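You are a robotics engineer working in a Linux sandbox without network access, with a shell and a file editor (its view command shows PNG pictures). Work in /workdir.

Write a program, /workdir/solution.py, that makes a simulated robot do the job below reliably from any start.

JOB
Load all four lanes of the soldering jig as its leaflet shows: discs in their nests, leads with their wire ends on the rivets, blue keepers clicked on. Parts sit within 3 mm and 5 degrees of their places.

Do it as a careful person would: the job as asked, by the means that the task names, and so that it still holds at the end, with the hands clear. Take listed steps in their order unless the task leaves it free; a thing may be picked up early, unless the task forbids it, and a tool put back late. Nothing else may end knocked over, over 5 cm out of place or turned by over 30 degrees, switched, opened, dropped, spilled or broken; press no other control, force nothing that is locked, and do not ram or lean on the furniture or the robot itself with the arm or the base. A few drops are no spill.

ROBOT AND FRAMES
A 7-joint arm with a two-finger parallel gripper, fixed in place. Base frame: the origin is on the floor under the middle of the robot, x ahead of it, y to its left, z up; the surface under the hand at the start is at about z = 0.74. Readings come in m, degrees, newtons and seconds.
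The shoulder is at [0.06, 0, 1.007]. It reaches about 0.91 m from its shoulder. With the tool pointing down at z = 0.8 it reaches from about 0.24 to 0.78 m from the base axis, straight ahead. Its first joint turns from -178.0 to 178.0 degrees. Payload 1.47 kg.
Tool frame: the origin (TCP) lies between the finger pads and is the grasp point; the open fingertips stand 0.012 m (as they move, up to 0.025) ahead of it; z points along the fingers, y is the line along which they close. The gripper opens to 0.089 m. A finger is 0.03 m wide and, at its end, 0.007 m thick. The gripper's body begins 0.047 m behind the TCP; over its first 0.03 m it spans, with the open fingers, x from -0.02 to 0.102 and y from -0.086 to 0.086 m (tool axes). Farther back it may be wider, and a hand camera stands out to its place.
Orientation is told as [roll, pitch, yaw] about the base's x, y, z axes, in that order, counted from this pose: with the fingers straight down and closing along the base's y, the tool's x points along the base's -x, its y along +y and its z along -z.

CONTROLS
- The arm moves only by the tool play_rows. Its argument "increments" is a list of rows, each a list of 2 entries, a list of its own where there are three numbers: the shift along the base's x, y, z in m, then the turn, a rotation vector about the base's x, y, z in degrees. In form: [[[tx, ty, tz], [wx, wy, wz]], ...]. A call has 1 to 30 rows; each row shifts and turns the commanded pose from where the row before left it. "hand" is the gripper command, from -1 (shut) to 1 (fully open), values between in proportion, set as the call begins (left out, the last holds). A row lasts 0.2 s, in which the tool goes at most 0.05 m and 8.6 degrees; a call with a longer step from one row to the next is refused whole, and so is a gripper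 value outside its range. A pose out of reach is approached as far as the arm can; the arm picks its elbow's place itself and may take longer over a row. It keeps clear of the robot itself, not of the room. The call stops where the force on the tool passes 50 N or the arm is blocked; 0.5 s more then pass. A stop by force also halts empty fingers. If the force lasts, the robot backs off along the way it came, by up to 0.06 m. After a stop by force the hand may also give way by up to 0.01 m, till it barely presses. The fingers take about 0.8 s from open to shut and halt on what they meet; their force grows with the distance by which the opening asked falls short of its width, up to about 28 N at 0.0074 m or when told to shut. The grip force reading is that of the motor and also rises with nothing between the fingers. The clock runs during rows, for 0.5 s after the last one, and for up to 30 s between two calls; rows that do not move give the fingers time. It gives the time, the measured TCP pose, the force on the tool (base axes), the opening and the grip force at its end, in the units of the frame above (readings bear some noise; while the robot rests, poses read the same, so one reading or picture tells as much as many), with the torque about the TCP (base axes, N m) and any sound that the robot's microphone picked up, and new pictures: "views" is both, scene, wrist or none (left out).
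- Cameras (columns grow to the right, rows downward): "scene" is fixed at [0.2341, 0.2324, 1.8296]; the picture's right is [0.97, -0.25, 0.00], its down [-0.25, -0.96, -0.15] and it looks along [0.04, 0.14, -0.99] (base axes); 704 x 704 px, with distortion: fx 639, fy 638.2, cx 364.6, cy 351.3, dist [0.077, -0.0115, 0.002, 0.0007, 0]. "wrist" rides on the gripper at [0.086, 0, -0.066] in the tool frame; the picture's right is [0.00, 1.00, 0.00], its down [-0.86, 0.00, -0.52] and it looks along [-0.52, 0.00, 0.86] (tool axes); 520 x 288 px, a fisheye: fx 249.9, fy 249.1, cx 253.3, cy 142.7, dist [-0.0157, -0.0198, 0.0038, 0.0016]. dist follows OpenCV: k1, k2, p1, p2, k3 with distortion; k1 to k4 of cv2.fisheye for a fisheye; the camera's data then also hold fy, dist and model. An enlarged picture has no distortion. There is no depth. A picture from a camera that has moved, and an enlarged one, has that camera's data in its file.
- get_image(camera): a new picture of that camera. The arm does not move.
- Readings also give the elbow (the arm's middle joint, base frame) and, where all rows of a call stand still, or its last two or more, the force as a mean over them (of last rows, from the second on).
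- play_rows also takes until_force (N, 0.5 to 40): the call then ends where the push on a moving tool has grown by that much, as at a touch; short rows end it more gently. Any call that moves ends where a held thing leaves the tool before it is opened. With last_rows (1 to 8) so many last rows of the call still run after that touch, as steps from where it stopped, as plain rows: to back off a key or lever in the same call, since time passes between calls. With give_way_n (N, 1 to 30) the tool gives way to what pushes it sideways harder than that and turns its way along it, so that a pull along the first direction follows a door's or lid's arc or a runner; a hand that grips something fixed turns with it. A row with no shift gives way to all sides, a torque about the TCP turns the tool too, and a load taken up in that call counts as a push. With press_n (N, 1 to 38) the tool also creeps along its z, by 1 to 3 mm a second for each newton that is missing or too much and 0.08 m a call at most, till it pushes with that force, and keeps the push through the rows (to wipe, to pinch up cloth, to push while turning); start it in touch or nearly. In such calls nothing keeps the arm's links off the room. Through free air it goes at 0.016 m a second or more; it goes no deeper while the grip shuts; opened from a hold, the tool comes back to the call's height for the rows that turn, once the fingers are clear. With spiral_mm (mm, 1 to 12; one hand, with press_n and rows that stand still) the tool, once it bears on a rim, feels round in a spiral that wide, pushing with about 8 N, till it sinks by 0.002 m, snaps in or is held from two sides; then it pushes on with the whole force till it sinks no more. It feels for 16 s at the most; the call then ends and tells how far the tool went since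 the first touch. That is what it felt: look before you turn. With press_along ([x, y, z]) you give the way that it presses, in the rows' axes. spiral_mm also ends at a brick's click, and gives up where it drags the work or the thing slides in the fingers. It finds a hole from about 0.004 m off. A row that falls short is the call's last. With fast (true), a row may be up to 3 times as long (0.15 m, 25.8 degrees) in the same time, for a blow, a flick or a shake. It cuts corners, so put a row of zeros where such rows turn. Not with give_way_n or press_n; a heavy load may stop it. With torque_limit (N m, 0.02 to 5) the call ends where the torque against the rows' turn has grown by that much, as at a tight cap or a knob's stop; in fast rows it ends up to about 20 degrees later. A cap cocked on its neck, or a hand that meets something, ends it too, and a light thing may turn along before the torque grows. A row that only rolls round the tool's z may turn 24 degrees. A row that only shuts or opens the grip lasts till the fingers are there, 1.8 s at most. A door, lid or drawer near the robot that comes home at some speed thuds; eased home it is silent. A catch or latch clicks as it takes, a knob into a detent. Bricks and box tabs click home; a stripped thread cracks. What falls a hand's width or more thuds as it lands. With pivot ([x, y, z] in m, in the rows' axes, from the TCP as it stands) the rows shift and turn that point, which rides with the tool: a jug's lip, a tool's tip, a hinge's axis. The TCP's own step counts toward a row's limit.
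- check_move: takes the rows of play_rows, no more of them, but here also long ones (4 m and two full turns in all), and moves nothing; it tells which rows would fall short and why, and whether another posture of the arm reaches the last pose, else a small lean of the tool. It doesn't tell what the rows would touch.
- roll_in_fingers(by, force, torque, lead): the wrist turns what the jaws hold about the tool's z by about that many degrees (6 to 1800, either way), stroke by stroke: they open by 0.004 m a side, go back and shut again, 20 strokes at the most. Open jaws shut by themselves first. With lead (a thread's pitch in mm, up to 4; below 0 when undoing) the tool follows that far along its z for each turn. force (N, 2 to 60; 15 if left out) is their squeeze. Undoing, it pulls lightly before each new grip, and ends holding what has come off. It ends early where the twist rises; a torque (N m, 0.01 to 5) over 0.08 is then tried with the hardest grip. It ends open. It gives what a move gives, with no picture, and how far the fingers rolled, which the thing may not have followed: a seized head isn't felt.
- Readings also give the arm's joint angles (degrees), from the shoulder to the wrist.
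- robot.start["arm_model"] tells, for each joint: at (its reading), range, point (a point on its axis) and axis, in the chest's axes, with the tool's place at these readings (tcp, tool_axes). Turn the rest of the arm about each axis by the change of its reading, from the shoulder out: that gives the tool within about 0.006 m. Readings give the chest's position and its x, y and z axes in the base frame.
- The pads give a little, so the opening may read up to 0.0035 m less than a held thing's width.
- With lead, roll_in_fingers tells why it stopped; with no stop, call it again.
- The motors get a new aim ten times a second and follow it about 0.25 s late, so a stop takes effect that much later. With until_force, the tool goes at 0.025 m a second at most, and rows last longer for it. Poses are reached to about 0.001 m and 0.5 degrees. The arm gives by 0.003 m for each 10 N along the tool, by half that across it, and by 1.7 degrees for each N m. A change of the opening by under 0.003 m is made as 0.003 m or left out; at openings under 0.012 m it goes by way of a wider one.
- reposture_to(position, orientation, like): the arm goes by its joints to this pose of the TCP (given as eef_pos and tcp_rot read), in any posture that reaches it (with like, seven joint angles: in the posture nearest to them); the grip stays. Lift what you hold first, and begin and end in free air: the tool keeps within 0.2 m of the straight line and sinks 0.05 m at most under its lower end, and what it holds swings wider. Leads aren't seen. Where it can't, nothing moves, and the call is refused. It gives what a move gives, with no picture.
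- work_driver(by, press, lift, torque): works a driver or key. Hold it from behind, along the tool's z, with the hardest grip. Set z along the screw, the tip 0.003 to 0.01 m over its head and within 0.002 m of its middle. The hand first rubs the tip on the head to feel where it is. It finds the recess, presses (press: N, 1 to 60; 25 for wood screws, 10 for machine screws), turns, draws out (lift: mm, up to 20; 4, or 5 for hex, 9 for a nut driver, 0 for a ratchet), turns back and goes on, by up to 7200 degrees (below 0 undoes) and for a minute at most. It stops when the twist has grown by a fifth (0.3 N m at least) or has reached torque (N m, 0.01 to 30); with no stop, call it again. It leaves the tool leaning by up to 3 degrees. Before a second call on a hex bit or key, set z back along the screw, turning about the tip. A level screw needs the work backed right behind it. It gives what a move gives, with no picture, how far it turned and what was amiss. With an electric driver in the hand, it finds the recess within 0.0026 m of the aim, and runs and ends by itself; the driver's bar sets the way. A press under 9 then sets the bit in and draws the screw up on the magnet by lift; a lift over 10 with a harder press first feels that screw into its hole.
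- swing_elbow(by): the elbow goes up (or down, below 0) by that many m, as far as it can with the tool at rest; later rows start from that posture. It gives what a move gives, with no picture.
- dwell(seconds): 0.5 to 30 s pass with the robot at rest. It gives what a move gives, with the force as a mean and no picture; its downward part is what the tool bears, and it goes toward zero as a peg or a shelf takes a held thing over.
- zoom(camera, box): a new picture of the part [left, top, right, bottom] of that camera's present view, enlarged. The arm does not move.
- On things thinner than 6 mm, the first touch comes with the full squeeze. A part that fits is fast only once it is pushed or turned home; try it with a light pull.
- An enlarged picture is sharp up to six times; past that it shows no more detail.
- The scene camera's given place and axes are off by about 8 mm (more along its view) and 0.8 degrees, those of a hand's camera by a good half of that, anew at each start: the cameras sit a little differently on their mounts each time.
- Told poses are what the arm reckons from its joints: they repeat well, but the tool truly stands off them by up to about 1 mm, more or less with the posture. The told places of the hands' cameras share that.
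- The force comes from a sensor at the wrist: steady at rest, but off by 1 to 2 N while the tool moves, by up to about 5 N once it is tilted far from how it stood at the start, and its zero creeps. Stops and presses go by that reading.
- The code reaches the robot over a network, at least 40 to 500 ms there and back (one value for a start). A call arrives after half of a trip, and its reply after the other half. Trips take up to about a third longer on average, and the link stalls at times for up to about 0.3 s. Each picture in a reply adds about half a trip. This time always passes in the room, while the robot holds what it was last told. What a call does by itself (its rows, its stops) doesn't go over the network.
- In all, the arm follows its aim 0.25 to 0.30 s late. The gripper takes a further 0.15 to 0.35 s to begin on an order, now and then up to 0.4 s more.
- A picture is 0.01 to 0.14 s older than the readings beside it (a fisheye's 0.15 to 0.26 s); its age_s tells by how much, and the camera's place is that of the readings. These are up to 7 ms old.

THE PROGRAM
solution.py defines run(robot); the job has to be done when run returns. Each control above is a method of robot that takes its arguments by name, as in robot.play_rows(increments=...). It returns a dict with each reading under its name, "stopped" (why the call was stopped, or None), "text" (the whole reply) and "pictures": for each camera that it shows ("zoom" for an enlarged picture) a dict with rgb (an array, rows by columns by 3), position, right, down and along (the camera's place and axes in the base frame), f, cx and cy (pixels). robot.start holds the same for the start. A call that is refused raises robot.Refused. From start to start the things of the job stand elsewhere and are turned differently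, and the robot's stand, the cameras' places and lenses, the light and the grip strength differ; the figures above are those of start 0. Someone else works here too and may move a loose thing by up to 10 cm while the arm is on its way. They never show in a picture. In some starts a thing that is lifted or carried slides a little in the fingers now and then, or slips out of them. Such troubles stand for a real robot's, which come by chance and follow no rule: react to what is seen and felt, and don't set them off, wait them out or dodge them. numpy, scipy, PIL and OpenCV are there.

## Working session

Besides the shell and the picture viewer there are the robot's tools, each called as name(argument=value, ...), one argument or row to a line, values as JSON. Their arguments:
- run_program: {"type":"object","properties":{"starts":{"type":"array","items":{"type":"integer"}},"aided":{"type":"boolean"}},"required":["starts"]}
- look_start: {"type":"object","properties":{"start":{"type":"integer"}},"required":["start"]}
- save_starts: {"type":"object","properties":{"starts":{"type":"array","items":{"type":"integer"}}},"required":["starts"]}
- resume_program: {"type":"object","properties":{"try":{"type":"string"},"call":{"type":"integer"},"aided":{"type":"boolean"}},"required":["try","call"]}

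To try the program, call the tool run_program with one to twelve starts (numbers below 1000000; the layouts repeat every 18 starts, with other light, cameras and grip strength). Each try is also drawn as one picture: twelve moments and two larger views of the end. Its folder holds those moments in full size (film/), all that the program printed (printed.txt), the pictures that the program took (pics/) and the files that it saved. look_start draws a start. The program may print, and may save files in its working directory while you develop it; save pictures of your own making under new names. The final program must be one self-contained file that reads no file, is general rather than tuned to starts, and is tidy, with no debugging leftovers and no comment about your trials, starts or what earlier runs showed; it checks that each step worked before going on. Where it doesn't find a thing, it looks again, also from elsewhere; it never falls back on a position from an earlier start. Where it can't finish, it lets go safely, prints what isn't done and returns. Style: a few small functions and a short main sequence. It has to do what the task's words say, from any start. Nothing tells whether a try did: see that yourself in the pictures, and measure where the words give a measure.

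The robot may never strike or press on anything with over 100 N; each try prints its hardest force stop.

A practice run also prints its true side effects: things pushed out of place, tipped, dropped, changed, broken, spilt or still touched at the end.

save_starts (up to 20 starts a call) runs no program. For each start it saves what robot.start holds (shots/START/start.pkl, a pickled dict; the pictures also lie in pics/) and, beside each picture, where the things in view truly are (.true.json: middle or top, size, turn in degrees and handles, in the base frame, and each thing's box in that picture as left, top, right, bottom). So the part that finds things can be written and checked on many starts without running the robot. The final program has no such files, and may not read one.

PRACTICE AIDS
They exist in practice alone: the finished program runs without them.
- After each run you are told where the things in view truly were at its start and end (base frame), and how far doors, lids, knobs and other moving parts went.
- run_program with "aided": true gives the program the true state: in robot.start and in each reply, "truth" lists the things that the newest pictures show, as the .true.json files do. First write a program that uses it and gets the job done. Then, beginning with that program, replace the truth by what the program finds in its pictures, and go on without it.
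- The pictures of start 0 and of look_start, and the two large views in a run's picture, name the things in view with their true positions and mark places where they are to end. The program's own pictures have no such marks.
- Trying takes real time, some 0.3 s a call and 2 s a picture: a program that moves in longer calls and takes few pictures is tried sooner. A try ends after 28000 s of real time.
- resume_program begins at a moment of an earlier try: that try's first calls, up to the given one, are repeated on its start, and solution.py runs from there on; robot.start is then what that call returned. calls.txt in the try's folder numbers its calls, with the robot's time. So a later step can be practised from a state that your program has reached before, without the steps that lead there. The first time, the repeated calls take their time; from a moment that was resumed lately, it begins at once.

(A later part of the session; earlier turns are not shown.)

run_program(
  starts=[1,2,5,6,7,9,10,12],
  aided=true,
)

```text
start 1: the program ran to its end; ended at 1081 s after 628 calls; force stops 0; side effects: none; picture: runs/028_start1/film.png
truly, at the start (base frame, m): black holder disc middle [0.49, 0.246, 0.751], turned 169.0 degrees; straight holder lead middle [0.212, 0.632, 0.766], turned -45.0 degrees; black holder disc middle [0.769, 0.386, 0.751], turned 5.0 degrees; straight holder lead middle [0.242, 0.603, 0.766], turned -45.0 degrees; black holder disc middle [0.622, 0.42, 0.751], turned -54.0 degrees; straight holder lead middle [0.199, 0.697, 0.747], turned -44.0 degrees; black holder disc middle [0.56, 0.166, 0.751], turned 179.0 degrees; straight holder lead middle [0.378, 0.57, 0.756], turned 125.0 degrees; blue keeper middle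 [0.695, 0.321, 0.747], turned -63.0 degrees; blue keeper middle [0.519, 0.197, 0.747], turned 49.0 degrees; blue keeper middle [0.649, 0.286, 0.747], turned 176.0 degrees; blue keeper middle [0.551, 0.307, 0.747], turned 145.0 degrees
truly, at the end (base frame, m): black holder disc middle [0.479, 0.596, 0.773], turned -135.0 degrees; straight holder lead middle [0.439, 0.409, 0.77], turned -45.0 degrees; black holder disc middle [0.552, 0.522, 0.773], turned -135.0 degrees; straight holder lead middle [0.476, 0.372, 0.77], turned -45.0 degrees; black holder disc middle [0.515, 0.56, 0.773], turned -139.0 degrees; straight holder lead middle [0.402, 0.445, 0.77], turned -45.0 degrees; black holder disc middle [0.589, 0.486, 0.773], turned -135.0 degrees; straight holder lead middle [0.366, 0.483, 0.77], turned -45.0 degrees; blue keeper middle [0.695, 0.321, 0.747], turned -63.0 degrees; blue keeper middle [0.519, 0.197, 0.747], turned 49.0 degrees; blue keeper middle [0.649, 0.286, 0.747], turned 176.0 degrees; blue keeper middle [0.551, 0.307, 0.747], turned 145.0 degrees
Setback: fd.
Setback: the disc does not sit in its place.
Setback: the fingers met something on their way to the disc.
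Setback: the disc is not where it seemed to be.
Setback: fd.
Setback: the disc could not be lifted cleanly.
Setback: fd.
Setback: a disc has been knocked out of its place.
Not loaded: 4 keeper(s).
sim 1080 cpu 274 calls 629 pics 146

start 2: the program ran to its end; ended at 2202 s after 675 calls; force stops 0; side effects: none; picture: runs/028_start2/film.png
truly, at the start (base frame, m): black holder disc middle [0.713, 0.261, 0.751], turned -62.0 degrees; straight holder lead middle [0.14, 0.551, 0.747], turned 136.0 degrees; black holder disc middle [0.49, 0.038, 0.751], turned 68.0 degrees; straight holder lead middle [0.203, 0.508, 0.766], turned -45.0 degrees; black holder disc middle [0.65, 0.242, 0.751], turned -86.0 degrees; straight holder lead middle [0.232, 0.478, 0.766], turned -45.0 degrees; black holder disc middle [0.346, 0.104, 0.751], turned 67.0 degrees; straight holder lead middle [0.33, 0.424, 0.757], turned 151.0 degrees; blue keeper middle [0.553, 0.098, 0.747], turned 162.0 degrees; blue keeper middle [0.462, 0.081, 0.747], turned 63.0 degrees; blue keeper middle [0.278, 0.164, 0.747], turned 48.0 degrees; blue keeper middle [0.442, 0.157, 0.747], turned 151.0 degrees; lead rest middle [0.193, 0.468, 0.754], turned -45.0 degrees; leaflet middle [0.557, 0.632, 0.873], turned -47.0 degrees
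truly, at the end (base frame, m): black holder disc middle [0.517, 0.417, 0.773], turned -135.0 degrees; straight holder lead middle [0.14, 0.551, 0.747], turned 136.0 degrees; black holder disc middle [0.484, 0.455, 0.768], turned 176.0 degrees; straight holder lead middle [0.203, 0.508, 0.766], turned -45.0 degrees; black holder disc middle [0.443, 0.49, 0.773], turned -135.0 degrees; straight holder lead middle [0.232, 0.478, 0.766], turned -45.0 degrees; black holder disc middle [0.481, 0.454, 0.773], turned -135.0 degrees; straight holder lead middle [0.33, 0.424, 0.757], turned 151.0 degrees; blue keeper middle [0.553, 0.098, 0.747], turned 162.0 degrees; blue keeper middle [0.462, 0.081, 0.747], turned 63.0 degrees; blue keeper middle [0.54, 0.248, 0.747], turned -153.0 degrees; blue keeper middle [0.442, 0.157, 0.747], turned 151.0 degrees; lead rest middle [0.193, 0.468, 0.754], turned -45.0 degrees
Setback: fd.
Setback: the disc could not be lifted cleanly.
Setback: the disc could not be lifted cleanly.
Setback: the disc could not be lifted cleanly.
Setback: fd.
Setback: the disc is not where it seemed to be.
Setback: the disc is not where it seemed to be.
Setback: the disc is not where it seemed to be.
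Setback: the disc is not where it seemed to be.
Setback: the disc is not where it seemed to be.
Setback: the disc is not where it seemed to be.
)
    ~~~~~~^^^^^^^^^^^^
  File "solution.py", line 1665, in g
    r = f(*a, **k)
  File "solution.py", line 1149, in survey
    examine(arm, bench, part)
    ~~~~~~~^^^^^^^^^^^^^^^^^^
  File "solution.py", line 1113, in examine
    arm.travel(stand, terrain)
    ~~~~~~~~~~^^^^^^^^^^^^^^^^
  File "solution.py", line 710, in travel
    self.go([goal] * 3)
    ~~~~~~~^^^^^^^^^^^^
  File "solution.py", line 630, in go
    if not self.follow(poses, step):
           ~~~~~~~~~~~^^^^^^^^^^^^^
  File "solution.py", line 625, in follow
    if not self.arrived(stretch[-1], self.robot.play_rows(increments=rows, **options), feeling):
                                     ~~~~~~~~~~~~~~~~~~~~^^^^^^^^^^^^^^^^^^^^^^^^^^^^
  File "solution.py", line 1730, in f
    if _T[0] > 2200: raise RuntimeError("dev time limit")
                     ^^^^^^^^^^^^^^^^^^^^^^^^^^^^^^^^^^^^
RuntimeError: dev time limit

sim 2201 cpu 1265 calls 670 pics 196

start 5: the program ran to its end; ended at 1315 s after 807 calls; force stops 0; side effects: none; picture: runs/028_start5/film.png
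truly, at the start (base frame, m): black holder disc middle [0.237, 0.203, 0.751], turned -162.0 degrees; straight holder lead middle [0.471, 0.704, 0.755], turned -92.0 degrees; black holder disc middle [0.394, 0.13, 0.751], turned -147.0 degrees; straight holder lead middle [0.463, 0.625, 0.766], turned -105.0 degrees; black holder disc middle [0.427, 0.067, 0.751], turned 96.0 degrees; straight holder lead middle [0.452, 0.584, 0.766], turned -105.0 degrees; black holder disc middle [0.718, 0.104, 0.751], turned -109.0 degrees; straight holder lead middle [0.437, 0.386, 0.757], turned 8.0 degrees; blue keeper middle [0.61, 0.133, 0.747], turned -63.0 degrees; blue keeper middle [0.51, 0.224, 0.747], turned 165.0 degrees; blue keeper middle [0.49, 0.136, 0.747], turned -55.0 degrees; blue keeper middle [0.324, 0.119, 0.747], turned -120.0 degrees
truly, at the end (base frame, m): black holder disc middle [0.561, 0.433, 0.773], turned 180.0 degrees; straight holder lead middle [0.4, 0.277, 0.77], turned -90.0 degrees; black holder disc middle [0.56, 0.381, 0.773], turned 179.0 degrees; straight holder lead middle [0.4, 0.381, 0.77], turned -90.0 degrees; black holder disc middle [0.56, 0.277, 0.773], turned 180.0 degrees; straight holder lead middle [0.399, 0.433, 0.77], turned -90.0 degrees; black holder disc middle [0.56, 0.329, 0.773], turned 180.0 degrees; straight holder lead middle [0.4, 0.329, 0.77], turned -90.0 degrees; blue keeper middle [0.61, 0.133, 0.747], turned -63.0 degrees; blue keeper middle [0.51, 0.224, 0.747], turned 165.0 degrees; blue keeper middle [0.49, 0.136, 0.747], turned -55.0 degrees; blue keeper middle [0.324, 0.119, 0.747], turned -120.0 degrees
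Setback: fd.
Setback: the fingertips did not meet the disc.
Setback: fd.
Setback: the lead did not go into its place.
Setback: fd.
Setback: a disc has been knocked out of its place.
Setback: fd.
Setback: the fingertips did not meet the disc.
Not loaded: 4 keeper(s).
sim 1314 cpu 266 calls 808 pics 176

start 6: the program ran to its end; ended at 862 s after 511 calls; force stops 0; side effects: none; picture: runs/028_start6/film.png
truly, at the start (base frame, m): black holder disc middle [0.718, 0.342, 0.751], turned -59.0 degrees; straight holder lead middle [0.317, 0.435, 0.747], turned 138.0 degrees; black holder disc middle [0.486, 0.086, 0.751], turned 27.0 degrees; straight holder lead middle [0.171, 0.571, 0.761], turned 125.0 degrees; black holder disc middle [0.609, 0.272, 0.751], turned -79.0 degrees; straight holder lead middle [0.234, 0.529, 0.766], turned -46.0 degrees; black holder disc middle [0.54, 0.067, 0.751], turned -34.0 degrees; straight holder lead middle [0.263, 0.498, 0.766], turned -46.0 degrees; blue keeper middle [0.654, 0.333, 0.747], turned -33.0 degrees; blue keeper middle [0.687, 0.395, 0.747], turned 140.0 degrees; blue keeper middle [0.626, 0.193, 0.747], turned 147.0 degrees; blue keeper middle [0.512, 0.142, 0.747], turned 112.0 degrees
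truly, at the end (base frame, m): black holder disc middle [0.479, 0.525, 0.773], turned -135.0 degrees; straight holder lead middle [0.403, 0.376, 0.77], turned -45.0 degrees; black holder disc middle [0.515, 0.489, 0.773], turned -135.0 degrees; straight holder lead middle [0.475, 0.302, 0.77], turned -45.0 degrees; black holder disc middle [0.552, 0.452, 0.773], turned -135.0 degrees; straight holder lead middle [0.439, 0.339, 0.77], turned -45.0 degrees; black holder disc middle [0.589, 0.415, 0.773], turned -135.0 degrees; straight holder lead middle [0.365, 0.413, 0.77], turned -45.0 degrees; blue keeper middle [0.654, 0.333, 0.747], turned -33.0 degrees; blue keeper middle [0.687, 0.395, 0.747], turned 140.0 degrees; blue keeper middle [0.626, 0.193, 0.747], turned 147.0 degrees; blue keeper middle [0.512, 0.142, 0.747], turned 112.0 degrees; lead rest middle [0.194, 0.519, 0.754], turned -46.0 degrees; leaflet middle [0.549, 0.662, 0.873], turned -33.0 degrees
Setback: the disc is not where it seemed to be.
Setback: fd.
Setback: fd.
Setback: fd.
Setback: fd.
Not loaded: 4 keeper(s).
sim 861 cpu 128 calls 512 pics 117

start 7: the program ran to its end; ended at 769 s after 474 calls; force stops 0; side effects: none; picture: runs/028_start7/film.png
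truly, at the start (base frame, m): black holder disc middle [0.564, -0.187, 0.751], turned -140.0 degrees; straight holder lead middle [0.378, 0.248, 0.766], turned -89.0 degrees; black holder disc middle [0.687, -0.281, 0.751], turned -55.0 degrees; straight holder lead middle [0.379, 0.206, 0.766], turned -89.0 degrees; black holder disc middle [0.379, -0.318, 0.751], turned -35.0 degrees; straight holder lead middle [0.38, 0.164, 0.766], turned -89.0 degrees; black holder disc middle [0.455, -0.287, 0.751], turned -143.0 degrees; straight holder lead middle [0.371, 0.0, 0.757], turned -23.0 degrees; blue keeper middle [0.462, -0.215, 0.747], turned 158.0 degrees; blue keeper middle [0.243, -0.239, 0.747], turned 69.0 degrees; blue keeper middle [0.53, -0.256, 0.747], turned 111.0 degrees; blue keeper middle [0.373, -0.235, 0.747], turned -135.0 degrees; leaflet middle [0.746, 0.041, 0.873], turned -89.0 degrees; lead rest middle [0.344, 0.184, 0.754], turned -89.0 degrees
truly, at the end (base frame, m): black holder disc middle [0.56, -0.071, 0.773], turned -179.0 degrees; straight holder lead middle [0.399, -0.122, 0.77], turned -90.0 degrees; black holder disc middle [0.56, -0.122, 0.773], turned -180.0 degrees; straight holder lead middle [0.4, -0.018, 0.77], turned -90.0 degrees; black holder disc middle [0.56, 0.033, 0.773], turned -180.0 degrees; straight holder lead middle [0.4, 0.033, 0.77], turned -90.0 degrees; black holder disc middle [0.56, -0.018, 0.773], turned -179.0 degrees; straight holder lead middle [0.4, -0.071, 0.77], turned -90.0 degrees; blue keeper middle [0.462, -0.215, 0.747], turned 158.0 degrees; blue keeper middle [0.243, -0.239, 0.747], turned 69.0 degrees; blue keeper middle [0.53, -0.256, 0.747], turned 111.0 degrees; blue keeper middle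 [0.373, -0.235, 0.747], turned -135.0 degrees; lead rest middle [0.344, 0.184, 0.754], turned -89.0 degrees
Setback: fd.
Setback: the disc could not be lifted cleanly.
Setback: the disc could not be lifted cleanly.
Setback: fd.
Setback: fd.
Setback: fd.
Not loaded: 4 keeper(s).
sim 768 cpu 119 calls 475 pics 116

start 9: the program ran to its end; ended at 835 s after 521 calls; force stops 0; side effects: none; picture: runs/028_start9/film.png
truly, at the start (base frame, m): black holder disc middle [0.588, 0.231, 0.751], turned -67.0 degrees; straight holder lead middle [0.395, 0.471, 0.765], turned -23.0 degrees; black holder disc middle [0.574, 0.296, 0.751], turned -128.0 degrees; straight holder lead middle [0.145, 0.657, 0.747], turned 138.0 degrees; black holder disc middle [0.673, 0.37, 0.751], turned 117.0 degrees; straight holder lead middle [0.227, 0.531, 0.766], turned -40.0 degrees; black holder disc middle [0.626, 0.341, 0.751], turned 62.0 degrees; straight holder lead middle [0.259, 0.504, 0.766], turned -40.0 degrees; blue keeper middle [0.455, 0.261, 0.747], turned -143.0 degrees; blue keeper middle [0.679, 0.293, 0.747], turned 11.0 degrees; blue keeper middle [0.44, 0.156, 0.747], turned -180.0 degrees; blue keeper middle [0.484, 0.215, 0.747], turned -30.0 degrees; lead rest middle [0.189, 0.518, 0.754], turned -40.0 degrees
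truly, at the end (base frame, m): black holder disc middle [0.48, 0.524, 0.773], turned -135.0 degrees; straight holder lead middle [0.33, 0.448, 0.77], turned -45.0 degrees; black holder disc middle [0.517, 0.487, 0.773], turned -136.0 degrees; straight holder lead middle [0.44, 0.338, 0.77], turned -45.0 degrees; black holder disc middle [0.443, 0.561, 0.773], turned -135.0 degrees; straight holder lead middle [0.366, 0.411, 0.77], turned -45.0 degrees; black holder disc middle [0.553, 0.45, 0.773], turned -134.0 degrees; straight holder lead middle [0.403, 0.374, 0.77], turned -45.0 degrees; blue keeper middle [0.455, 0.261, 0.747], turned -143.0 degrees; blue keeper middle [0.679, 0.293, 0.747], turned 11.0 degrees; blue keeper middle [0.44, 0.156, 0.747], turned -180.0 degrees; blue keeper middle [0.484, 0.215, 0.747], turned -30.0 degrees; lead rest middle [0.188, 0.519, 0.754], turned -40.0 degrees; leaflet middle [0.691, 0.597, 0.873], turned -46.0 degrees
Setback: fd.
Setback: fd.
Setback: fd.
Setback: fd.
Not loaded: 4 keeper(s).
sim 835 cpu 165 calls 521 pics 119

start 10: the program ran to its end; ended at 903 s after 499 calls; force stops 0; side effects: none; picture: runs/028_start10/film.png
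truly, at the start (base frame, m): black holder disc middle [0.611, -0.28, 0.751], turned 109.0 degrees; straight holder lead middle [0.453, 0.308, 0.766], turned -90.0 degrees; black holder disc middle [0.419, -0.223, 0.751], turned 175.0 degrees; straight holder lead middle [0.472, 0.365, 0.747], turned 85.0 degrees; black holder disc middle [0.375, -0.144, 0.751], turned 101.0 degrees; straight holder lead middle [0.453, 0.224, 0.766], turned -90.0 degrees; black holder disc middle [0.529, -0.286, 0.751], turned -112.0 degrees; straight holder lead middle [0.431, 0.13, 0.752], turned 81.0 degrees; blue keeper middle [0.426, -0.164, 0.747], turned -113.0 degrees; blue keeper middle [0.538, -0.233, 0.747], turned 7.0 degrees; blue keeper middle [0.555, -0.168, 0.747], turned -61.0 degrees; blue keeper middle [0.311, -0.249, 0.747], turned 71.0 degrees
truly, at the end (base frame, m): black holder disc middle [0.611, 0.031, 0.773], turned -180.0 degrees; straight holder lead middle [0.45, -0.021, 0.77], turned -90.0 degrees; black holder disc middle [0.61, -0.073, 0.773], turned -180.0 degrees; straight holder lead middle [0.45, 0.031, 0.77], turned -90.0 degrees; black holder disc middle [0.611, -0.021, 0.773], turned 180.0 degrees; straight holder lead middle [0.45, -0.073, 0.77], turned -90.0 degrees; black holder disc middle [0.61, 0.083, 0.773], turned 180.0 degrees; straight holder lead middle [0.45, 0.083, 0.77], turned -90.0 degrees; blue keeper middle [0.426, -0.164, 0.747], turned -113.0 degrees; blue keeper middle [0.538, -0.233, 0.747], turned 7.0 degrees; blue keeper middle [0.555, -0.168, 0.747], turned -61.0 degrees; blue keeper middle [0.311, -0.249, 0.747], turned 71.0 degrees
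Setback: fd.
Setback: the disc could not be lifted cleanly.
Setback: fd.
Setback: fd.
Not loaded: 4 keeper(s).
sim 902 cpu 156 calls 500 pics 107

start 12: the program ran to its end; ended at 1403 s after 715 calls; force stops 0; side effects: none; picture: runs/028_start12/film.png
truly, at the start (base frame, m): black holder disc middle [0.325, -0.307, 0.751], turned -90.0 degrees; straight holder lead middle [0.465, 0.245, 0.766], turned -81.0 degrees; black holder disc middle [0.597, -0.246, 0.751], turned -82.0 degrees; straight holder lead middle [0.471, 0.203, 0.766], turned -81.0 degrees; black holder disc middle [0.387, -0.353, 0.751], turned -149.0 degrees; straight holder lead middle [0.477, 0.162, 0.766], turned -81.0 degrees; black holder disc middle [0.538, -0.356, 0.751], turned -75.0 degrees; straight holder lead middle [0.481, 0.067, 0.749], turned 106.0 degrees; blue keeper middle [0.542, -0.294, 0.747], turned 21.0 degrees; blue keeper middle [0.658, -0.087, 0.747], turned 96.0 degrees; blue keeper middle [0.39, -0.243, 0.747], turned 11.0 degrees; blue keeper middle [0.648, -0.276, 0.747], turned 14.0 degrees; lead rest middle [0.439, 0.177, 0.754], turned -81.0 degrees; yellow tray middle [0.35, 0.435, 0.755], turned -90.0 degrees
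truly, at the end (base frame, m): black holder disc middle [0.61, -0.121, 0.773], turned -178.0 degrees; straight holder lead middle [0.449, -0.12, 0.77], turned -90.0 degrees; black holder disc middle [0.61, -0.172, 0.773], turned -180.0 degrees; straight holder lead middle [0.45, -0.068, 0.77], turned -90.0 degrees; black holder disc middle [0.611, -0.068, 0.773], turned -179.0 degrees; straight holder lead middle [0.45, -0.017, 0.77], turned -90.0 degrees; black holder disc middle [0.61, -0.017, 0.773], turned -178.0 degrees; straight holder lead middle [0.45, -0.172, 0.77], turned -90.0 degrees; blue keeper middle [0.542, -0.294, 0.747], turned 21.0 degrees; blue keeper middle [0.657, -0.088, 0.747], turned 96.0 degrees; blue keeper middle [0.39, -0.243, 0.747], turned 11.0 degrees; blue keeper middle [0.648, -0.276, 0.747], turned 14.0 degrees
Setback: fd.
Setback: fd.
Setback: fd.
Setback: fd.
Setback: a disc has been knocked out of its place.
Not loaded: 4 keeper(s).
sim 1402 cpu 200 calls 716 pics 156
```

```bash
cd /workdir; ls; wc -l src/*.py; cat dev/build.sh; ls runs | tail -5
```

```text
__pycache__
dev
pics
runs
shots
solution.py
src
start0
  180 src/1_geometry.py
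   90 src/2_things.py
  249 src/3_vision.py
  193 src/4_arm.py
  181 src/5_kinds.py
  265 src/6_bench.py
  254 src/7_plan.py
  235 src/8_main.py
 1647 total
#!/bin/bash
# build.sh [extra.py ...]  : development build (with recorder)
cd /workdir; cat src/[1-9]_*.py "$@" dev/hook.py > solution.py; python3 -m py_compile solution.py && wc -l solution.py
028_start2
028_start5
028_start6
028_start7
028_start9
```

```bash
cd /workdir; cat src/1_*.py src/2_*.py
```

```text
"""Load the four lanes of the soldering jig: first the discs, then the leads, then the keepers.

Lengths are in millimetres, angles in degrees, and poses are 4x4 matrices in the base frame.
Everything is found with the wrist camera by fitting solid models of the things to its pictures.
"""
from contextlib import suppress
from dataclasses import dataclass
from functools import cached_property, lru_cache
from itertools import accumulate, islice, product

import cv2
import numpy as np
from numpy.linalg import inv, norm
from scipy.optimize import least_squares
from scipy.spatial import ConvexHull
from scipy.spatial.transform import Rotation

RANDOM = np.random.default_rng(0)


class Trouble(Exception):
    """A step did not work out."""


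# ---------------------------------------------------------------- geometry

def frame(axes, origin):
    pose = np.zeros(np.shape(axes)[:-2] + (4, 4))
    pose[..., :3, :3], pose[..., :3, 3], pose[..., 3, 3] = axes, origin, 1
    return pose


def shift(x=0.0, y=0.0, z=0.0):
    return frame(np.eye(3), (x, y, z))


def screw(turn_vector, origin=(0, 0, 0)):
    return frame(Rotation.from_rotvec(turn_vector, degrees=True).as_matrix(), origin)


def turn(axis, angle):
    return screw(np.eye(3)["xyz".index(axis)] * angle)


def turn_vector(pose):
    return Rotation.from_matrix(pose[:3, :3]).as_rotvec(degrees=True)


def between(start, end, share):
    change = inv(start) @ end
    return start @ screw(share * turn_vector(change), share * change[:3, 3])


def apart(one, other):
    """The distance and the angle between two poses."""
    return norm((one - other)[:3, 3]), norm(turn_vector(inv(one) @ other))


def place(pose, points):
    """The points carried by a pose, or by each of a stack of poses."""
    moved = np.asarray(points) @ np.swapaxes(pose[..., :3, :3], -1, -2)
    return moved + (pose[:3, 3] if pose.ndim == 2 else pose[..., None, :3, 3])


def unit(vectors):
    return vectors / np.maximum(norm(vectors, axis=-1, keepdims=True), 1e-9)


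def bearing(vector):
    return np.degrees(np.arctan2(vector[1], vector[0]))


def wrap(angle):
    return (angle + 180) % 360 - 180


def tilt(direction):
    return np.degrees(np.arctan2(norm(direction[:2]), direction[2]))


def level(pose, point=(0, 0, 0)):
    """An upright frame at a point of the pose, turned as the pose is when seen from above."""
    heading = bearing(pose[:3, 0]) if abs(pose[2, 0]) < 0.7 else bearing(pose[:3, 1]) - 90
    return shift(*place(pose, point)) @ turn("z", heading)


def upright_turn(direction):
    """The shortest turn that brings a direction to the vertical."""
    return unit(np.cross(direction, (0, 0, 1)) + (1e-9, 0, 0)) * tilt(direction)


def spread_out(reach, step):
    """Evenly spaced values from -reach to reach, the small ones first."""
    return sorted(np.arange(-(reach // step), reach // step + 1) * step, key=abs)


def box(xs, ys, zs):
    return np.array(list(product(xs, ys, zs)), float)


def drum(x, y, rings, sides=20):
    """An upright solid of revolution through (radius, height) rings."""
    angles = np.arange(sides) * 2 * np.pi / sides
    return np.array([(x + r * np.cos(a), y + r * np.sin(a), z) for r, z in rings for a in angles])


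def rod(start, end, radius, sides=8):
    along = np.subtract(end, start)
    across = unit(np.cross((0, 0, 1), along))
    pose = frame(np.c_[across, np.cross(unit(along), across), unit(along)], start)
    return place(pose, drum(0, 0, [(radius, 0), (radius, norm(along))], sides))


def mirrored(*solids):
    return [points * (1, side, 1) for points in solids for side in (1, -1)]


class Shape:
    """A union of convex solids, given as (tint, list of point sets) groups."""

    def __init__(self, *groups, grain=2.0):
        self.grain = grain
        self.hulls = [ConvexHull(points) for _, solids in groups for points in solids]
        self.tints = np.array([tint for tint, solids in groups for _ in solids], np.float32)
        self.corners = np.vstack([hull.points for hull in self.hulls])
        self.extremes = np.insert(self.corners[ConvexHull(self.corners).vertices], 3, 1, axis=1).T
        self.middle = (self.corners.min(0) + self.corners.max(0)) / 2
        self.centres = np.array([(hull.min_bound + hull.max_bound) / 2 for hull in self.hulls])
        self.radii = np.array([norm(hull.max_bound - hull.min_bound) / 2 for hull in self.hulls])
        planes = [np.unique(hull.equations.round(5), axis=0) for hull in self.hulls]
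        self.planes = np.array([np.resize(p, (max(map(len, planes)), 4)) for p in planes])
        edges = [(k, hull.points[np.delete(hull.simplices[a], i)], hull.equations[[a, b], :3])
                 for k, hull in enumerate(self.hulls) for (a, i), b in np.ndenumerate(hull.neighbors)
                 if a < b and hull.equations[a, :3] @ hull.equations[b, :3] < 0.9999]
        self.owners, self.ends, self.faces = map(np.array, zip(*edges))
        self.sharp = (self.faces[:, 0] * self.faces[:, 1]).sum(1) < 0.8

    @cached_property
    def cloud(self):
        """Points all over the surface, about one grain apart."""
        patches = []
        for a, b, c in np.vstack([hull.points[hull.simplices] for hull in self.hulls]):
            u, v = np.meshgrid(*(np.linspace(0, 1, int(1.5 * norm(p - a) / self.grain) + 2) for p in (b, c)))
            patches.append((a + u[..., None] * (b - a) + v[..., None] * (c - a))[u + v <= 1])
        points = np.vstack(patches)
        _, first = np.unique(np.round(points / self.grain) @ (1e8, 1e4, 1), return_index=True)
        return np.vstack([self.corners, points[first]])

    def hides(self, points, eye, owners=None):
        """Which of the points are out of the eye's sight, the solids they lie on aside."""
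        rays, offsets = unit(eye - points), self.centres - eye
        near = (offsets ** 2).sum(1) - (rays @ offsets.T) ** 2 < self.radii ** 2
        if owners is not None:
            near[np.arange(len(points)), owners] = False
        which, solid = np.nonzero(near)
        planes = self.planes[solid]
        height = np.einsum("pfc,pc->pf", planes[..., :3], points[which]) + planes[..., 3] + 0.05
        climb = np.einsum("pfc,pc->pf", planes[..., :3], rays[which])
        crossing = -height / np.where(abs(climb) < 1e-9, 1e-9, climb)
        enter = np.where(climb <= -1e-9, crossing, 0).max(1, initial=0)
        leave = np.where(climb > -1e-9, crossing, np.inf).min(1, initial=np.inf)
        blocked = enter < np.minimum(leave, norm(eye - points[which], axis=1))
        return np.isin(np.arange(len(points)), which[blocked])

    def outline(self, eye, spacing):
        """Points on the edges that face the eye, `spacing` radians apart: (points, outward, owners, on rim)."""
        facing = np.einsum("efc,ec->ef", self.faces, eye - self.ends[:, 0]) > 0
        rim = facing[:, 0] != facing[:, 1]
        edges = np.flatnonzero(rim | facing.all(1) & self.sharp)
        across = np.cross(unit(self.ends[edges, 0] - eye), unit(self.ends[edges, 1] - eye))
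        lengths = norm(across, axis=1)
        marks = np.arange(spacing / 2, lengths.sum(), spacing)
        index = np.searchsorted(lengths.cumsum(), marks)
        share = ((lengths.cumsum()[index] - marks) / lengths[index])[:, None]
        edges, across = edges[index], unit(across[index])
        points = self.ends[edges, 0] * share + self.ends[edges, 1] * (1 - share)
        outward = across * np.where((across * self.faces[edges].sum(1)).sum(1) < 0, -1, 1)[:, None]
        return points, outward, self.owners[edges], rim[edges]


# ---------------------------------------------------------------- the things

# A tint tells how a solid stands out from what is around it: in log brightness, redness, blueness, or just anyhow.
PLAIN, BLACK, BLUE, RED = (0, 0, 0, 0), (-2, 0, 0.5, 0), (0, -0.7, 1.4, 0), (0, 2, 0, 0)
BROWN, COPPER, STEEL, GREY = (0, 3, 0, 0), (2, 2, 0, 0), (0, -1.5, 3, 0), (-1.5, -1.2, 1.4, 0)
GREEN, SHINY, SLEEVE = (-1, -1, 0, 0), (0, 0, 1.5, 2.5), (0, 0, 3, 0)

LANES = (78, 26, -26, -78)
PLATE_TOP = 10
KNOB_TOP = 20.8
RED_WIRE = ((210, 1.8, 0), (238, 5.2, 0), (256, 7.5, 0), (266.3, 8, 0)), ((0, 2.7, 0), (-8, 2.7, 0), (-17.8, 8.55, 0))


def notch(xs, inner, outer, floor, top, bevel=(2.5, 3.55)):
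    """Two bevelled cheeks and the floor between them."""
    cheek = np.vstack([box(xs, (inner, outer), (8, top - bevel[1])), box(xs, (inner + bevel[0], outer), (top,))])
    return mirrored(cheek) + [box(xs, (-inner, inner), (8, floor))]


def jig_shape():
    """Origin on the table under the middle of the saddles, x towards the nests."""
    guide = np.vstack([box((13.2, 16.9), (-5, 5), (22, 26.4)), box((14.8, 16.9), (-5, 5), (28,))])
    lane = [drum(85, 0, [(17, 10), (17, 22)]), box((-227, -215), (-15, 15), (10, 26.5)),
            *(place(shift(85) @ turn("z", angle), guide) for angle in (42, -42, 138, -138)),
            *notch((98.6, 102.8), 2.85, 6.25, 22, 34.8, (1.7, 2.35)), *notch((-7, 7), 5.05, 18, 25.5, 35),
            *notch((-182.2, -176), 5.4, 13, 25.4, 34), *notch((-192.8, -187.7), 5.4, 13, 25.4, 34),
            *mirrored(drum(0, 12.5, [(2, 35), (2, 43.9), (1, 45)], 12))]
    return Shape((BROWN, [box((-234.5, 112.6), (-111.8, 111.8), (0.2, PLATE_TOP - 0.2))]),
                 (STEEL, [points + (0, y, 0) for y in LANES for points in lane]))


def rest_shape():
    """Origin on the table under the middle, x along the leads; it has room for its ribs either way round."""
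    ribs = [box((side * near, side * far), (-82, 82), (8, 28)) for side in (1, -1) for near, far in ((48, 58), (102, 115))]
    return Shape((BROWN, [box((-117.5, 117.5), (-85, 85), (0, 8))]), (PLAIN, ribs))


def disc_shape():
    """Origin in the middle of the underside, x towards the T."""
    stem = shift(13.6, 0, 6.4) @ turn("y", 20.4)
    return Shape((BLACK, [drum(0, 0, [(9.3, 0), (12.8, 4), (12.8, 6)])]),
                 (COPPER, mirrored(*(drum(x, y, [(1.85, 6), (1.85, 6.6)], 8) for x, y in ((-0.8, 8), (-5.7, 5.6))),
                                   drum(-0.7, 5.85, [(2.3, -0.1), (2.3, 0)], 8))),
                 ((1, 0, 0, 0), [box((5.7, 13.6), (-2.35, 2.35), (6, 6.76))]),
                 (SHINY, [place(stem, box((-0.38, 0.38), (-2.35, 2.35), (0, 12.2))),
                              place(stem, box((-0.38, 0.38), (-14, 14), (12.2, 15.5)))]))


def lead_shape():
    """Origin in the grommet, x towards the wire ends, the red wire at +y."""
    def wire(*points):
        return [rod(a, b, 1.35) for a, b in zip(points, points[1:])]

    red = wire(*RED_WIRE[0]) + wire(*RED_WIRE[1])
    green = wire((210, 0.4, 1.6), (238, -2.9, 0), (261.4, -5.8, 0)) + wire((0, 0, 0), (-17.8, 0, 0))
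    grommet = place(turn("y", 90), drum(0, 0, [(8.9, -2.25), (10.1, -0.9), (10.1, 0.9), (8.9, 2.25)]))
    return Shape((GREY, [rod((10, 0, 0), (210.4, 0, 0), 4.5, 16), rod((0, 0, 0), (10, 0, 0), 4.9, 16)]),
                 (BLACK, [grommet]), (RED, red), (GREEN, green + [points * (1, -1, 1) for points in red]),
                 (SLEEVE, [rod((-17.8, y, 0), (-44.9, y, 0), 3.2, 12) for y in (-8.55, 0, 8.55)]))


def keeper_shape():
    """Origin in the middle of the underside, z towards the knob, the holes along y."""
    return Shape((BLUE, [box((-6.9, 6.9), (-17.9, 17.9), (0.1, 8.9)), box((-6.75, 6.75), (-7.8, 7.8), (8.9, KNOB_TOP))]),
                 (PLAIN, mirrored(drum(0, 12.5, [(2.4, 0), (2.4, 9)], 12))))


def fingertip(opening):
    """How far the fingertips stand ahead of the TCP."""
    return np.sqrt(55 ** 2 - (opening / 2 - 9) ** 2) - 30


@lru_cache(maxsize=None)
def fingers(opening):
    half, tip = opening / 2, fingertip(opening)
    links = np.vstack([box((-15, 15), (half + 2, half + 17), (tip - 37,)),
                       box((-18, 18), (5, 56 + 0.35 * opening), (-50,))])
    return Shape((PLAIN, mirrored(box((-15, 15), (half, half + 7), (tip - 40, tip)), links,
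                                  box((-7.5, 7.5), (half + 7, half + 13), (tip - 40, tip - 12)))), grain=4)


# The gripper's body, the box on its back, the camera and the wrist, all a little oversize.
HAND = Shape((PLAIN, [box((-39, 39), (-56, 56), (-150, -45)), box((-60, -33), (-30, 30), (-132, -84)),
                      box((39, 115), (-25, 25), (-115, -53)), drum(0, 0, [(52, -150), (52, -300)], 12)]), grain=10)
JIG, REST = jig_shape(), rest_shape()
COLUMN = Shape((PLAIN, [drum(0, 0, [(95, 0), (95, 350)])]), grain=3)
# The leaflet is a tent, here with room to spare; its origin is the middle of its front foot, x away from the reader.
LEAFLET = Shape((PLAIN, [np.vstack([box((-2, 200), (-222, 222), (0,)), box((84, 110), (-222, 222), (280,))])]), grain=3)
```

```bash
cd /workdir; cat src/3_*.py
```

```text
# ---------------------------------------------------------------- fitting models to pictures

def camera_pose(picture):
    axes = Rotation.from_matrix(np.c_[picture["right"], picture["down"], picture["along"]]).as_matrix()
    return frame(axes, 1000 * np.array(picture["position"]))


def sample(image, pixels):
    return cv2.remap(image, pixels.astype(np.float32), None, cv2.INTER_LINEAR, borderMode=cv2.BORDER_REPLICATE)


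class View:
    """An enlarged wrist picture, with the pose of its camera and the (shape, pose) pairs that stand in the way."""

    def __init__(self, picture, tool, mount, opening):
        self.tool, self.camera = tool, tool @ mount
        self.focal, self.centre = picture["f"], np.array([picture["cx"], picture["cy"]])
        self.covers = [(fingers(round(opening)), tool)]
        rgb = cv2.GaussianBlur(picture["rgb"].astype(np.float32), (0, 0), 1.0)
        red, green, blue = cv2.split(np.log(rgb + 6))
        self.colour = cv2.merge([(red + green + blue) / 3, red - green, blue - green])
        self.tone = np.sqrt(rgb / 255)

    @property
    def eye(self):
        return self.camera[:3, 3]

    def project(self, points):
        local = (points - self.eye) @ self.camera[:3, :3]
        return local[..., :2] / np.maximum(local[..., 2:], 1) * self.focal + self.centre

    def shows(self, points, covers=()):
        pixels = self.project(points)
        shown = ((pixels > 3) & (pixels < len(self.tone) - 4)).all(1)
        for shape, pose in (*self.covers, *covers):
            shown[shown] = ~shape.hides(place(inv(pose), points[shown]), place(inv(pose), self.eye))
        return shown

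    def outline(self, shape, pose, count):
        """Roughly `count` points on those of the shape's edges that are in sight: (points, outward, tints)."""
        eye = place(inv(pose), self.eye)
        span = min(norm(np.ptp(shape.corners, axis=0)) / norm(eye - shape.middle), len(self.tone) / self.focal)
        points, outward, owners, rim = shape.outline(eye, 8 * span / count)
        keep = self.shows(place(pose, points))
        keep[keep] = ~shape.hides(points[keep], eye, owners[keep])
        return place(pose, points[keep]), outward[keep] @ pose[:3, :3].T, (shape.tints[owners] * rim[:, None])[keep]

    def contrast(self, shape, poses):
        """How well the colours step across the outline at each of its points, for each of a stack of like poses."""
        points, outward, tints = self.outline(shape, poses[0], 200)
        points, outward, tints = (values[tints.any(1)] for values in (points, outward, tints))
        if len(points) == 0:
            return np.zeros((len(poses), 0))
        step = self.project(points + outward) - self.project(points)
        step += 1.2 * unit(step)
        pixels = self.project(place(poses @ inv(poses[0]), points))
        change = sample(self.colour, pixels - 0.5 * step) - sample(self.colour, pixels + step)
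        return np.clip(np.einsum("npc,pc->np", np.dstack([change, norm(change, axis=2)]), tints), -0.5, 1)

    def edges(self, points, outward, reach):
        """For each point the way out to the likeliest edge within `reach`, its strength, and pixels per mm."""
        pixels = self.project(points)
        step = self.project(points + outward) - pixels
        scale = norm(step, axis=1)
        width = int(np.clip(reach * np.median(scale), 2, 25))
        offsets = np.arange(-width - 2, width + 3)
        profile = sample(self.tone, pixels[:, None] + offsets[:, None] * unit(step)[:, None])
        slope = norm(profile[:, 2:] - profile[:, :-2], axis=2)
        trio, offsets = np.stack([slope[:, :-2], slope[:, 1:-1], slope[:, 2:]]), offsets[2:-2]
        merit = (trio.argmax(0) == 1) * np.sqrt(trio[1]) * np.exp(-1.5 * (offsets / width) ** 2)
        before, peak, after = trio[:, np.arange(len(points)), merit.argmax(1)]
        fraction = np.clip(0.5 * (before - after) / np.minimum(before - 2 * peak + after, -1e-6), -0.5, 0.5)
        strength = np.clip((peak - 0.02) / 0.06, 0, 1) * merit.any(1)
        return (offsets[merit.argmax(1)] + fraction) / scale, strength, scale


def likeness(shape, views, pose):
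    """How much the views look like the shape at this pose: about 0 for not at all, up to 1."""
    steps = np.concatenate([view.contrast(shape, pose[None])[0] for view in views])
    return steps.sum() / max(len(steps), 20)


def support(shape, views, pose):
    """How much of the shape's outline lies right on edges in the views."""
    outlines = [(view, *view.outline(shape, pose, 600)[:2]) for view in views]
    edges = [view.edges(points, outward, 0.7) for view, points, outward in outlines if len(points) > 10]
    return sum(np.mean(strength * np.exp(-(misses / 0.3) ** 2)) for misses, strength, _ in edges)


def search(shape, views, spot, posture, doubt, count, floor):
    """Try the shape in a posture at frames around an upright one; gives the best score, its frame and the posture.

    `doubt` tells how far off the frame may be: three turns and three shifts; what rises or sinks does so along
    the first view's line of sight.
    """
    sight = place(inv(spot), views[0].eye)
    trials = RANDOM.normal(size=(count, 6)) * doubt
    trials[0] = 0
    bottoms = ((spot @ screw(trials[:, :3]) @ posture)[:, 2] @ shape.extremes).min(1)
    trials[:, 5] = np.maximum(trials[:, 5], floor - bottoms)
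    trials[:, 2:5] += np.c_[-trials[:, 1] * sight[1], trials[:, 5:] * sight[:2]] / sight[2]
    spots = spot @ screw(trials[:, :3], trials[:, 3:])
    scores = sum(view.contrast(shape, spots @ posture).sum(1) for view in views)
    return scores.max(), spots[scores.argmax()], posture


def refine(shape, views, guess, doubt, reaches=(2.5, 2, 1.5, 1, 0.7, 0.7)):
    """Pull the shape's edges onto those in the views; `doubt` holds three turns and three shifts, as in `level`."""
    origin = level(guess, shape.middle)
    change, pose, prior = np.zeros(6), guess, np.diag(1 / (np.square(doubt) + 1e-8))
    for reach in reaches:
        found = []
        for view in views:
            points, outward, _ = view.outline(shape, pose, 600)
            if len(points) > 10:
                lever, normal = place(inv(origin), points), outward @ origin[:3, :3]
                found.append((np.c_[np.radians(np.cross(lever, normal)), normal], *view.edges(points, outward, reach)))
        if not found:
            break
        slopes, misses, strength, scale = map(np.concatenate, zip(*found))
        step = np.zeros(6)
        for _ in range(5):
            left = (misses - slopes @ step) / np.maximum(reach / 3, 0.6 / scale)
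            weights = strength / (1 + left ** 2) ** 1.5 * np.minimum(scale, 5) ** 2 * 200 / len(misses)
            step = np.linalg.solve(slopes.T * weights @ slopes + prior, slopes.T * weights @ misses - prior @ change)
        change += step
        pose = origin @ screw(change[:3], change[3:]) @ inv(origin) @ guess
    return pose


def fit(shape, views, spot, doubt, postures=(np.eye(4),), floor=0):
    """The pose above a floor that explains the views best, out of the postures around an upright frame."""
    best = [(0, spot, posture) for posture in postures]
    for spread, kept in ((1, 8), (0.7, 4), (0.4, 2), (0.2, 1)):
        count, reach = max(2000 // len(best), 150), spread * np.array(doubt)
        found = [search(shape, views, near, posture, reach, count, floor) for _, near, posture in best]
        best = sorted(found, key=lambda entry: -entry[0])[:max(kept, kept * len(postures) // 160)]
    return refine(shape, views, best[0][1] @ best[0][2], doubt)


# ---------------------------------------------------------------- the table from above

class Chart:
    """The table top from above, as layers of brightness and of kinds of colour."""
    CELL, SIZE = 2, 560

    def __init__(self, views, origin, covers=()):
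        self.origin, self.shares = origin, []
        steps = (np.arange(self.SIZE) - self.SIZE // 2) * self.CELL
        self.points = place(origin, np.dstack([*np.meshgrid(steps, steps), np.zeros((self.SIZE, self.SIZE))]))
        colour, seen = np.zeros((self.SIZE, self.SIZE, 3), np.float32), np.zeros((self.SIZE, self.SIZE), bool)
        for view in views:
            shown = np.uint8(view.shows(self.points.reshape(-1, 3), covers)).reshape(seen.shape)
            fresh = (cv2.erode(shown, np.ones((11, 11))) > 0) & ~seen
            colour[fresh] = sample(view.colour, view.project(self.points))[fresh]
            seen |= fresh
            self.shares.append((view.eye, fresh))
        central = colour[seen & (norm(self.points - origin[:3, 3], axis=2) < 260)]
        counts, reds, blues = np.histogram2d(*central[:, 1:].T, bins=100, range=[(-1, 1), (-1, 1)])
        row, column = np.unravel_index(cv2.GaussianBlur(counts, (0, 0), 1).argmax(), counts.shape)
        light, red, blue = cv2.split(colour - np.float32([central[:, 0].mean(), reds[row] + 0.01, blues[column] + 0.01]))
        table = seen & (abs(red) < 0.055) & (abs(blue) < 0.09) & (light > -0.3)
        broad = cv2.morphologyEx(np.uint8(table), cv2.MORPH_OPEN, np.ones((15, 15)))
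        _, patches, sizes, _ = cv2.connectedComponentsWithStats(broad)
        broad *= sizes[patches, cv2.CC_STAT_AREA] > 1500
        self.top = seen & (cv2.fillConvexPoly(broad, cv2.convexHull(cv2.findNonZero(broad)), 1) > 0)
        plain = cv2.morphologyEx(light + (2 * red - blue) / 3, cv2.MORPH_OPEN, np.ones((5, 5)))  # reds without glints
        layers = dict(light=light, plain=plain, table=table, other=~table, red=np.clip(red - 0.3, 0, 0.5),
                      brown=(red > 0.2) & (blue > -0.6), grey=(blue > 0.09) & (abs(red - 0.03) < 0.17),
                      blue=(blue > 0.45) & (blue + red > 0.1) & (red < 0))
        self.layers = {name: np.float32(layer * self.top) for name, layer in layers.items()}

    def cells(self, points):
        return np.int32(np.round(place(inv(self.origin), points)[..., :2] / self.CELL) + self.SIZE // 2)

    def erase(self, shape, pose, names=("other", "red", "brown", "grey", "blue")):
        """Blank out what a thing covers."""
        for eye, share in self.shares:
            kept = np.ones(share.shape, np.uint8)
            for rays in (place(pose, hull.points) - eye for hull in shape.hulls):
                outline = cv2.convexHull(self.cells(eye + rays * (self.origin[2, 3] - eye[2]) / rays[:, 2:]))
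                cv2.polylines(cv2.fillConvexPoly(kept, outline, 0), [outline], True, 0, 3)
            for name in names:
                self.layers[name] *= kept | ~share

    def find(self, template, step, count=1, length=0):
        """The best places of a template, which scores above 0 by the layers' means over rectangles."""
        middle, size = (self.SIZE // 2,) * 2, (self.SIZE,) * 2
        best, angles = np.zeros(size, np.float32), np.zeros(size)
        for angle in range(0, 360, step):
            warp = cv2.getRotationMatrix2D(middle, angle, 1)
            turned = lru_cache(lambda name: cv2.warpAffine(self.layers[name], warp, size))

            def mean(name, x, y, long, wide):
                blurred = cv2.blur(turned(name), (long // self.CELL | 1, wide // self.CELL | 1))
                return np.roll(blurred, (-round(y / self.CELL), -round(x / self.CELL)), (0, 1))

            score = cv2.warpAffine(template(mean), warp, size, flags=cv2.INTER_LINEAR | cv2.WARP_INVERSE_MAP)
            angles[score > best] = angle
            best = np.maximum(best, score)
        found = []
        while len(found) < count and best.max() > 0:
            cell = np.unravel_index(best.argmax(), size)
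            found.append(frame(self.origin[:3, :3], self.points[cell]) @ turn("z", angles[cell]))
            ends = self.cells(place(found[-1], [(-length, 0, 0), (length, 0, 0)]))
            cv2.line(best, *ends.tolist(), 0, (20 if length else 40) // self.CELL)
        return found


def plate_score(mean, x, long, wide):
    """A brown rectangle with no brown just outside it."""
    outside = sum(mean("brown", x + side * (long + 10) / 2, 0, 8, wide) + mean("brown", x, side * (wide + 10) / 2, long, 8)
                  for side in (1, -1))
    return mean("brown", x, 0, long, wide) - outside / 8


def jig_score(mean):
    steel = mean("grey", 87, 0, 24, 180) + mean("grey", 0, 0, 12, 190) + mean("grey", -221, 0, 10, 180)
    return plate_score(mean, -61, 347, 224) + steel / 3 - 0.85


def rest_score(mean):
    return plate_score(mean, 0, 235, 170) - 0.45


def leaflet_score(mean):
    ends = mean("table", 0, 235, 20, 30) + mean("table", 0, -235, 20, 30)
    return np.minimum(mean("grey", 7, 0, 10, 420), mean("table", -9, 0, 10, 420) + 0.2) + ends / 6 - 0.9


def lead_score(mean):
    """A grey line with the sleeves at one end and the red wire at the other, about the middle of the sheath."""
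    line = mean("grey", 0, 0, 200, 4) - np.maximum(mean("grey", 0, 12, 200, 4), mean("grey", 0, -12, 200, 4))
    ends = mean("grey", -138, 0, 24, 20) - mean("grey", 140, 0, 40, 20) + 4 * mean("red", 140, 0, 40, 20)
    return np.minimum(line, 0.4 - 2 * mean("light", 0, 0, 200, 4)) + np.minimum(ends, 1) / 4 - 0.5


def disc_score(mean):
    """A grey spot that is darker than what is around it, or any spot with bare table around it."""
    around = [(19, 0), (-19, 0), (0, 19), (0, -19)]
    darker = np.median([mean("plain", x, y, 6, 6) for x, y in around], axis=0) - mean("plain", 0, 0, 18, 18)
    apart = mean("other", 0, 0, 18, 18) - np.median([mean("other", x, y, 6, 6) for x, y in around], axis=0)
    return np.maximum(np.minimum(darker, 2 * mean("grey", 0, 0, 18, 18)) - 0.2, 2 * apart - 1.2)


def keeper_score(mean):
    return mean("blue", 0, 0, 18, 18) - 0.5 * mean("blue", 0, 0, 60, 60) - 0.35
```

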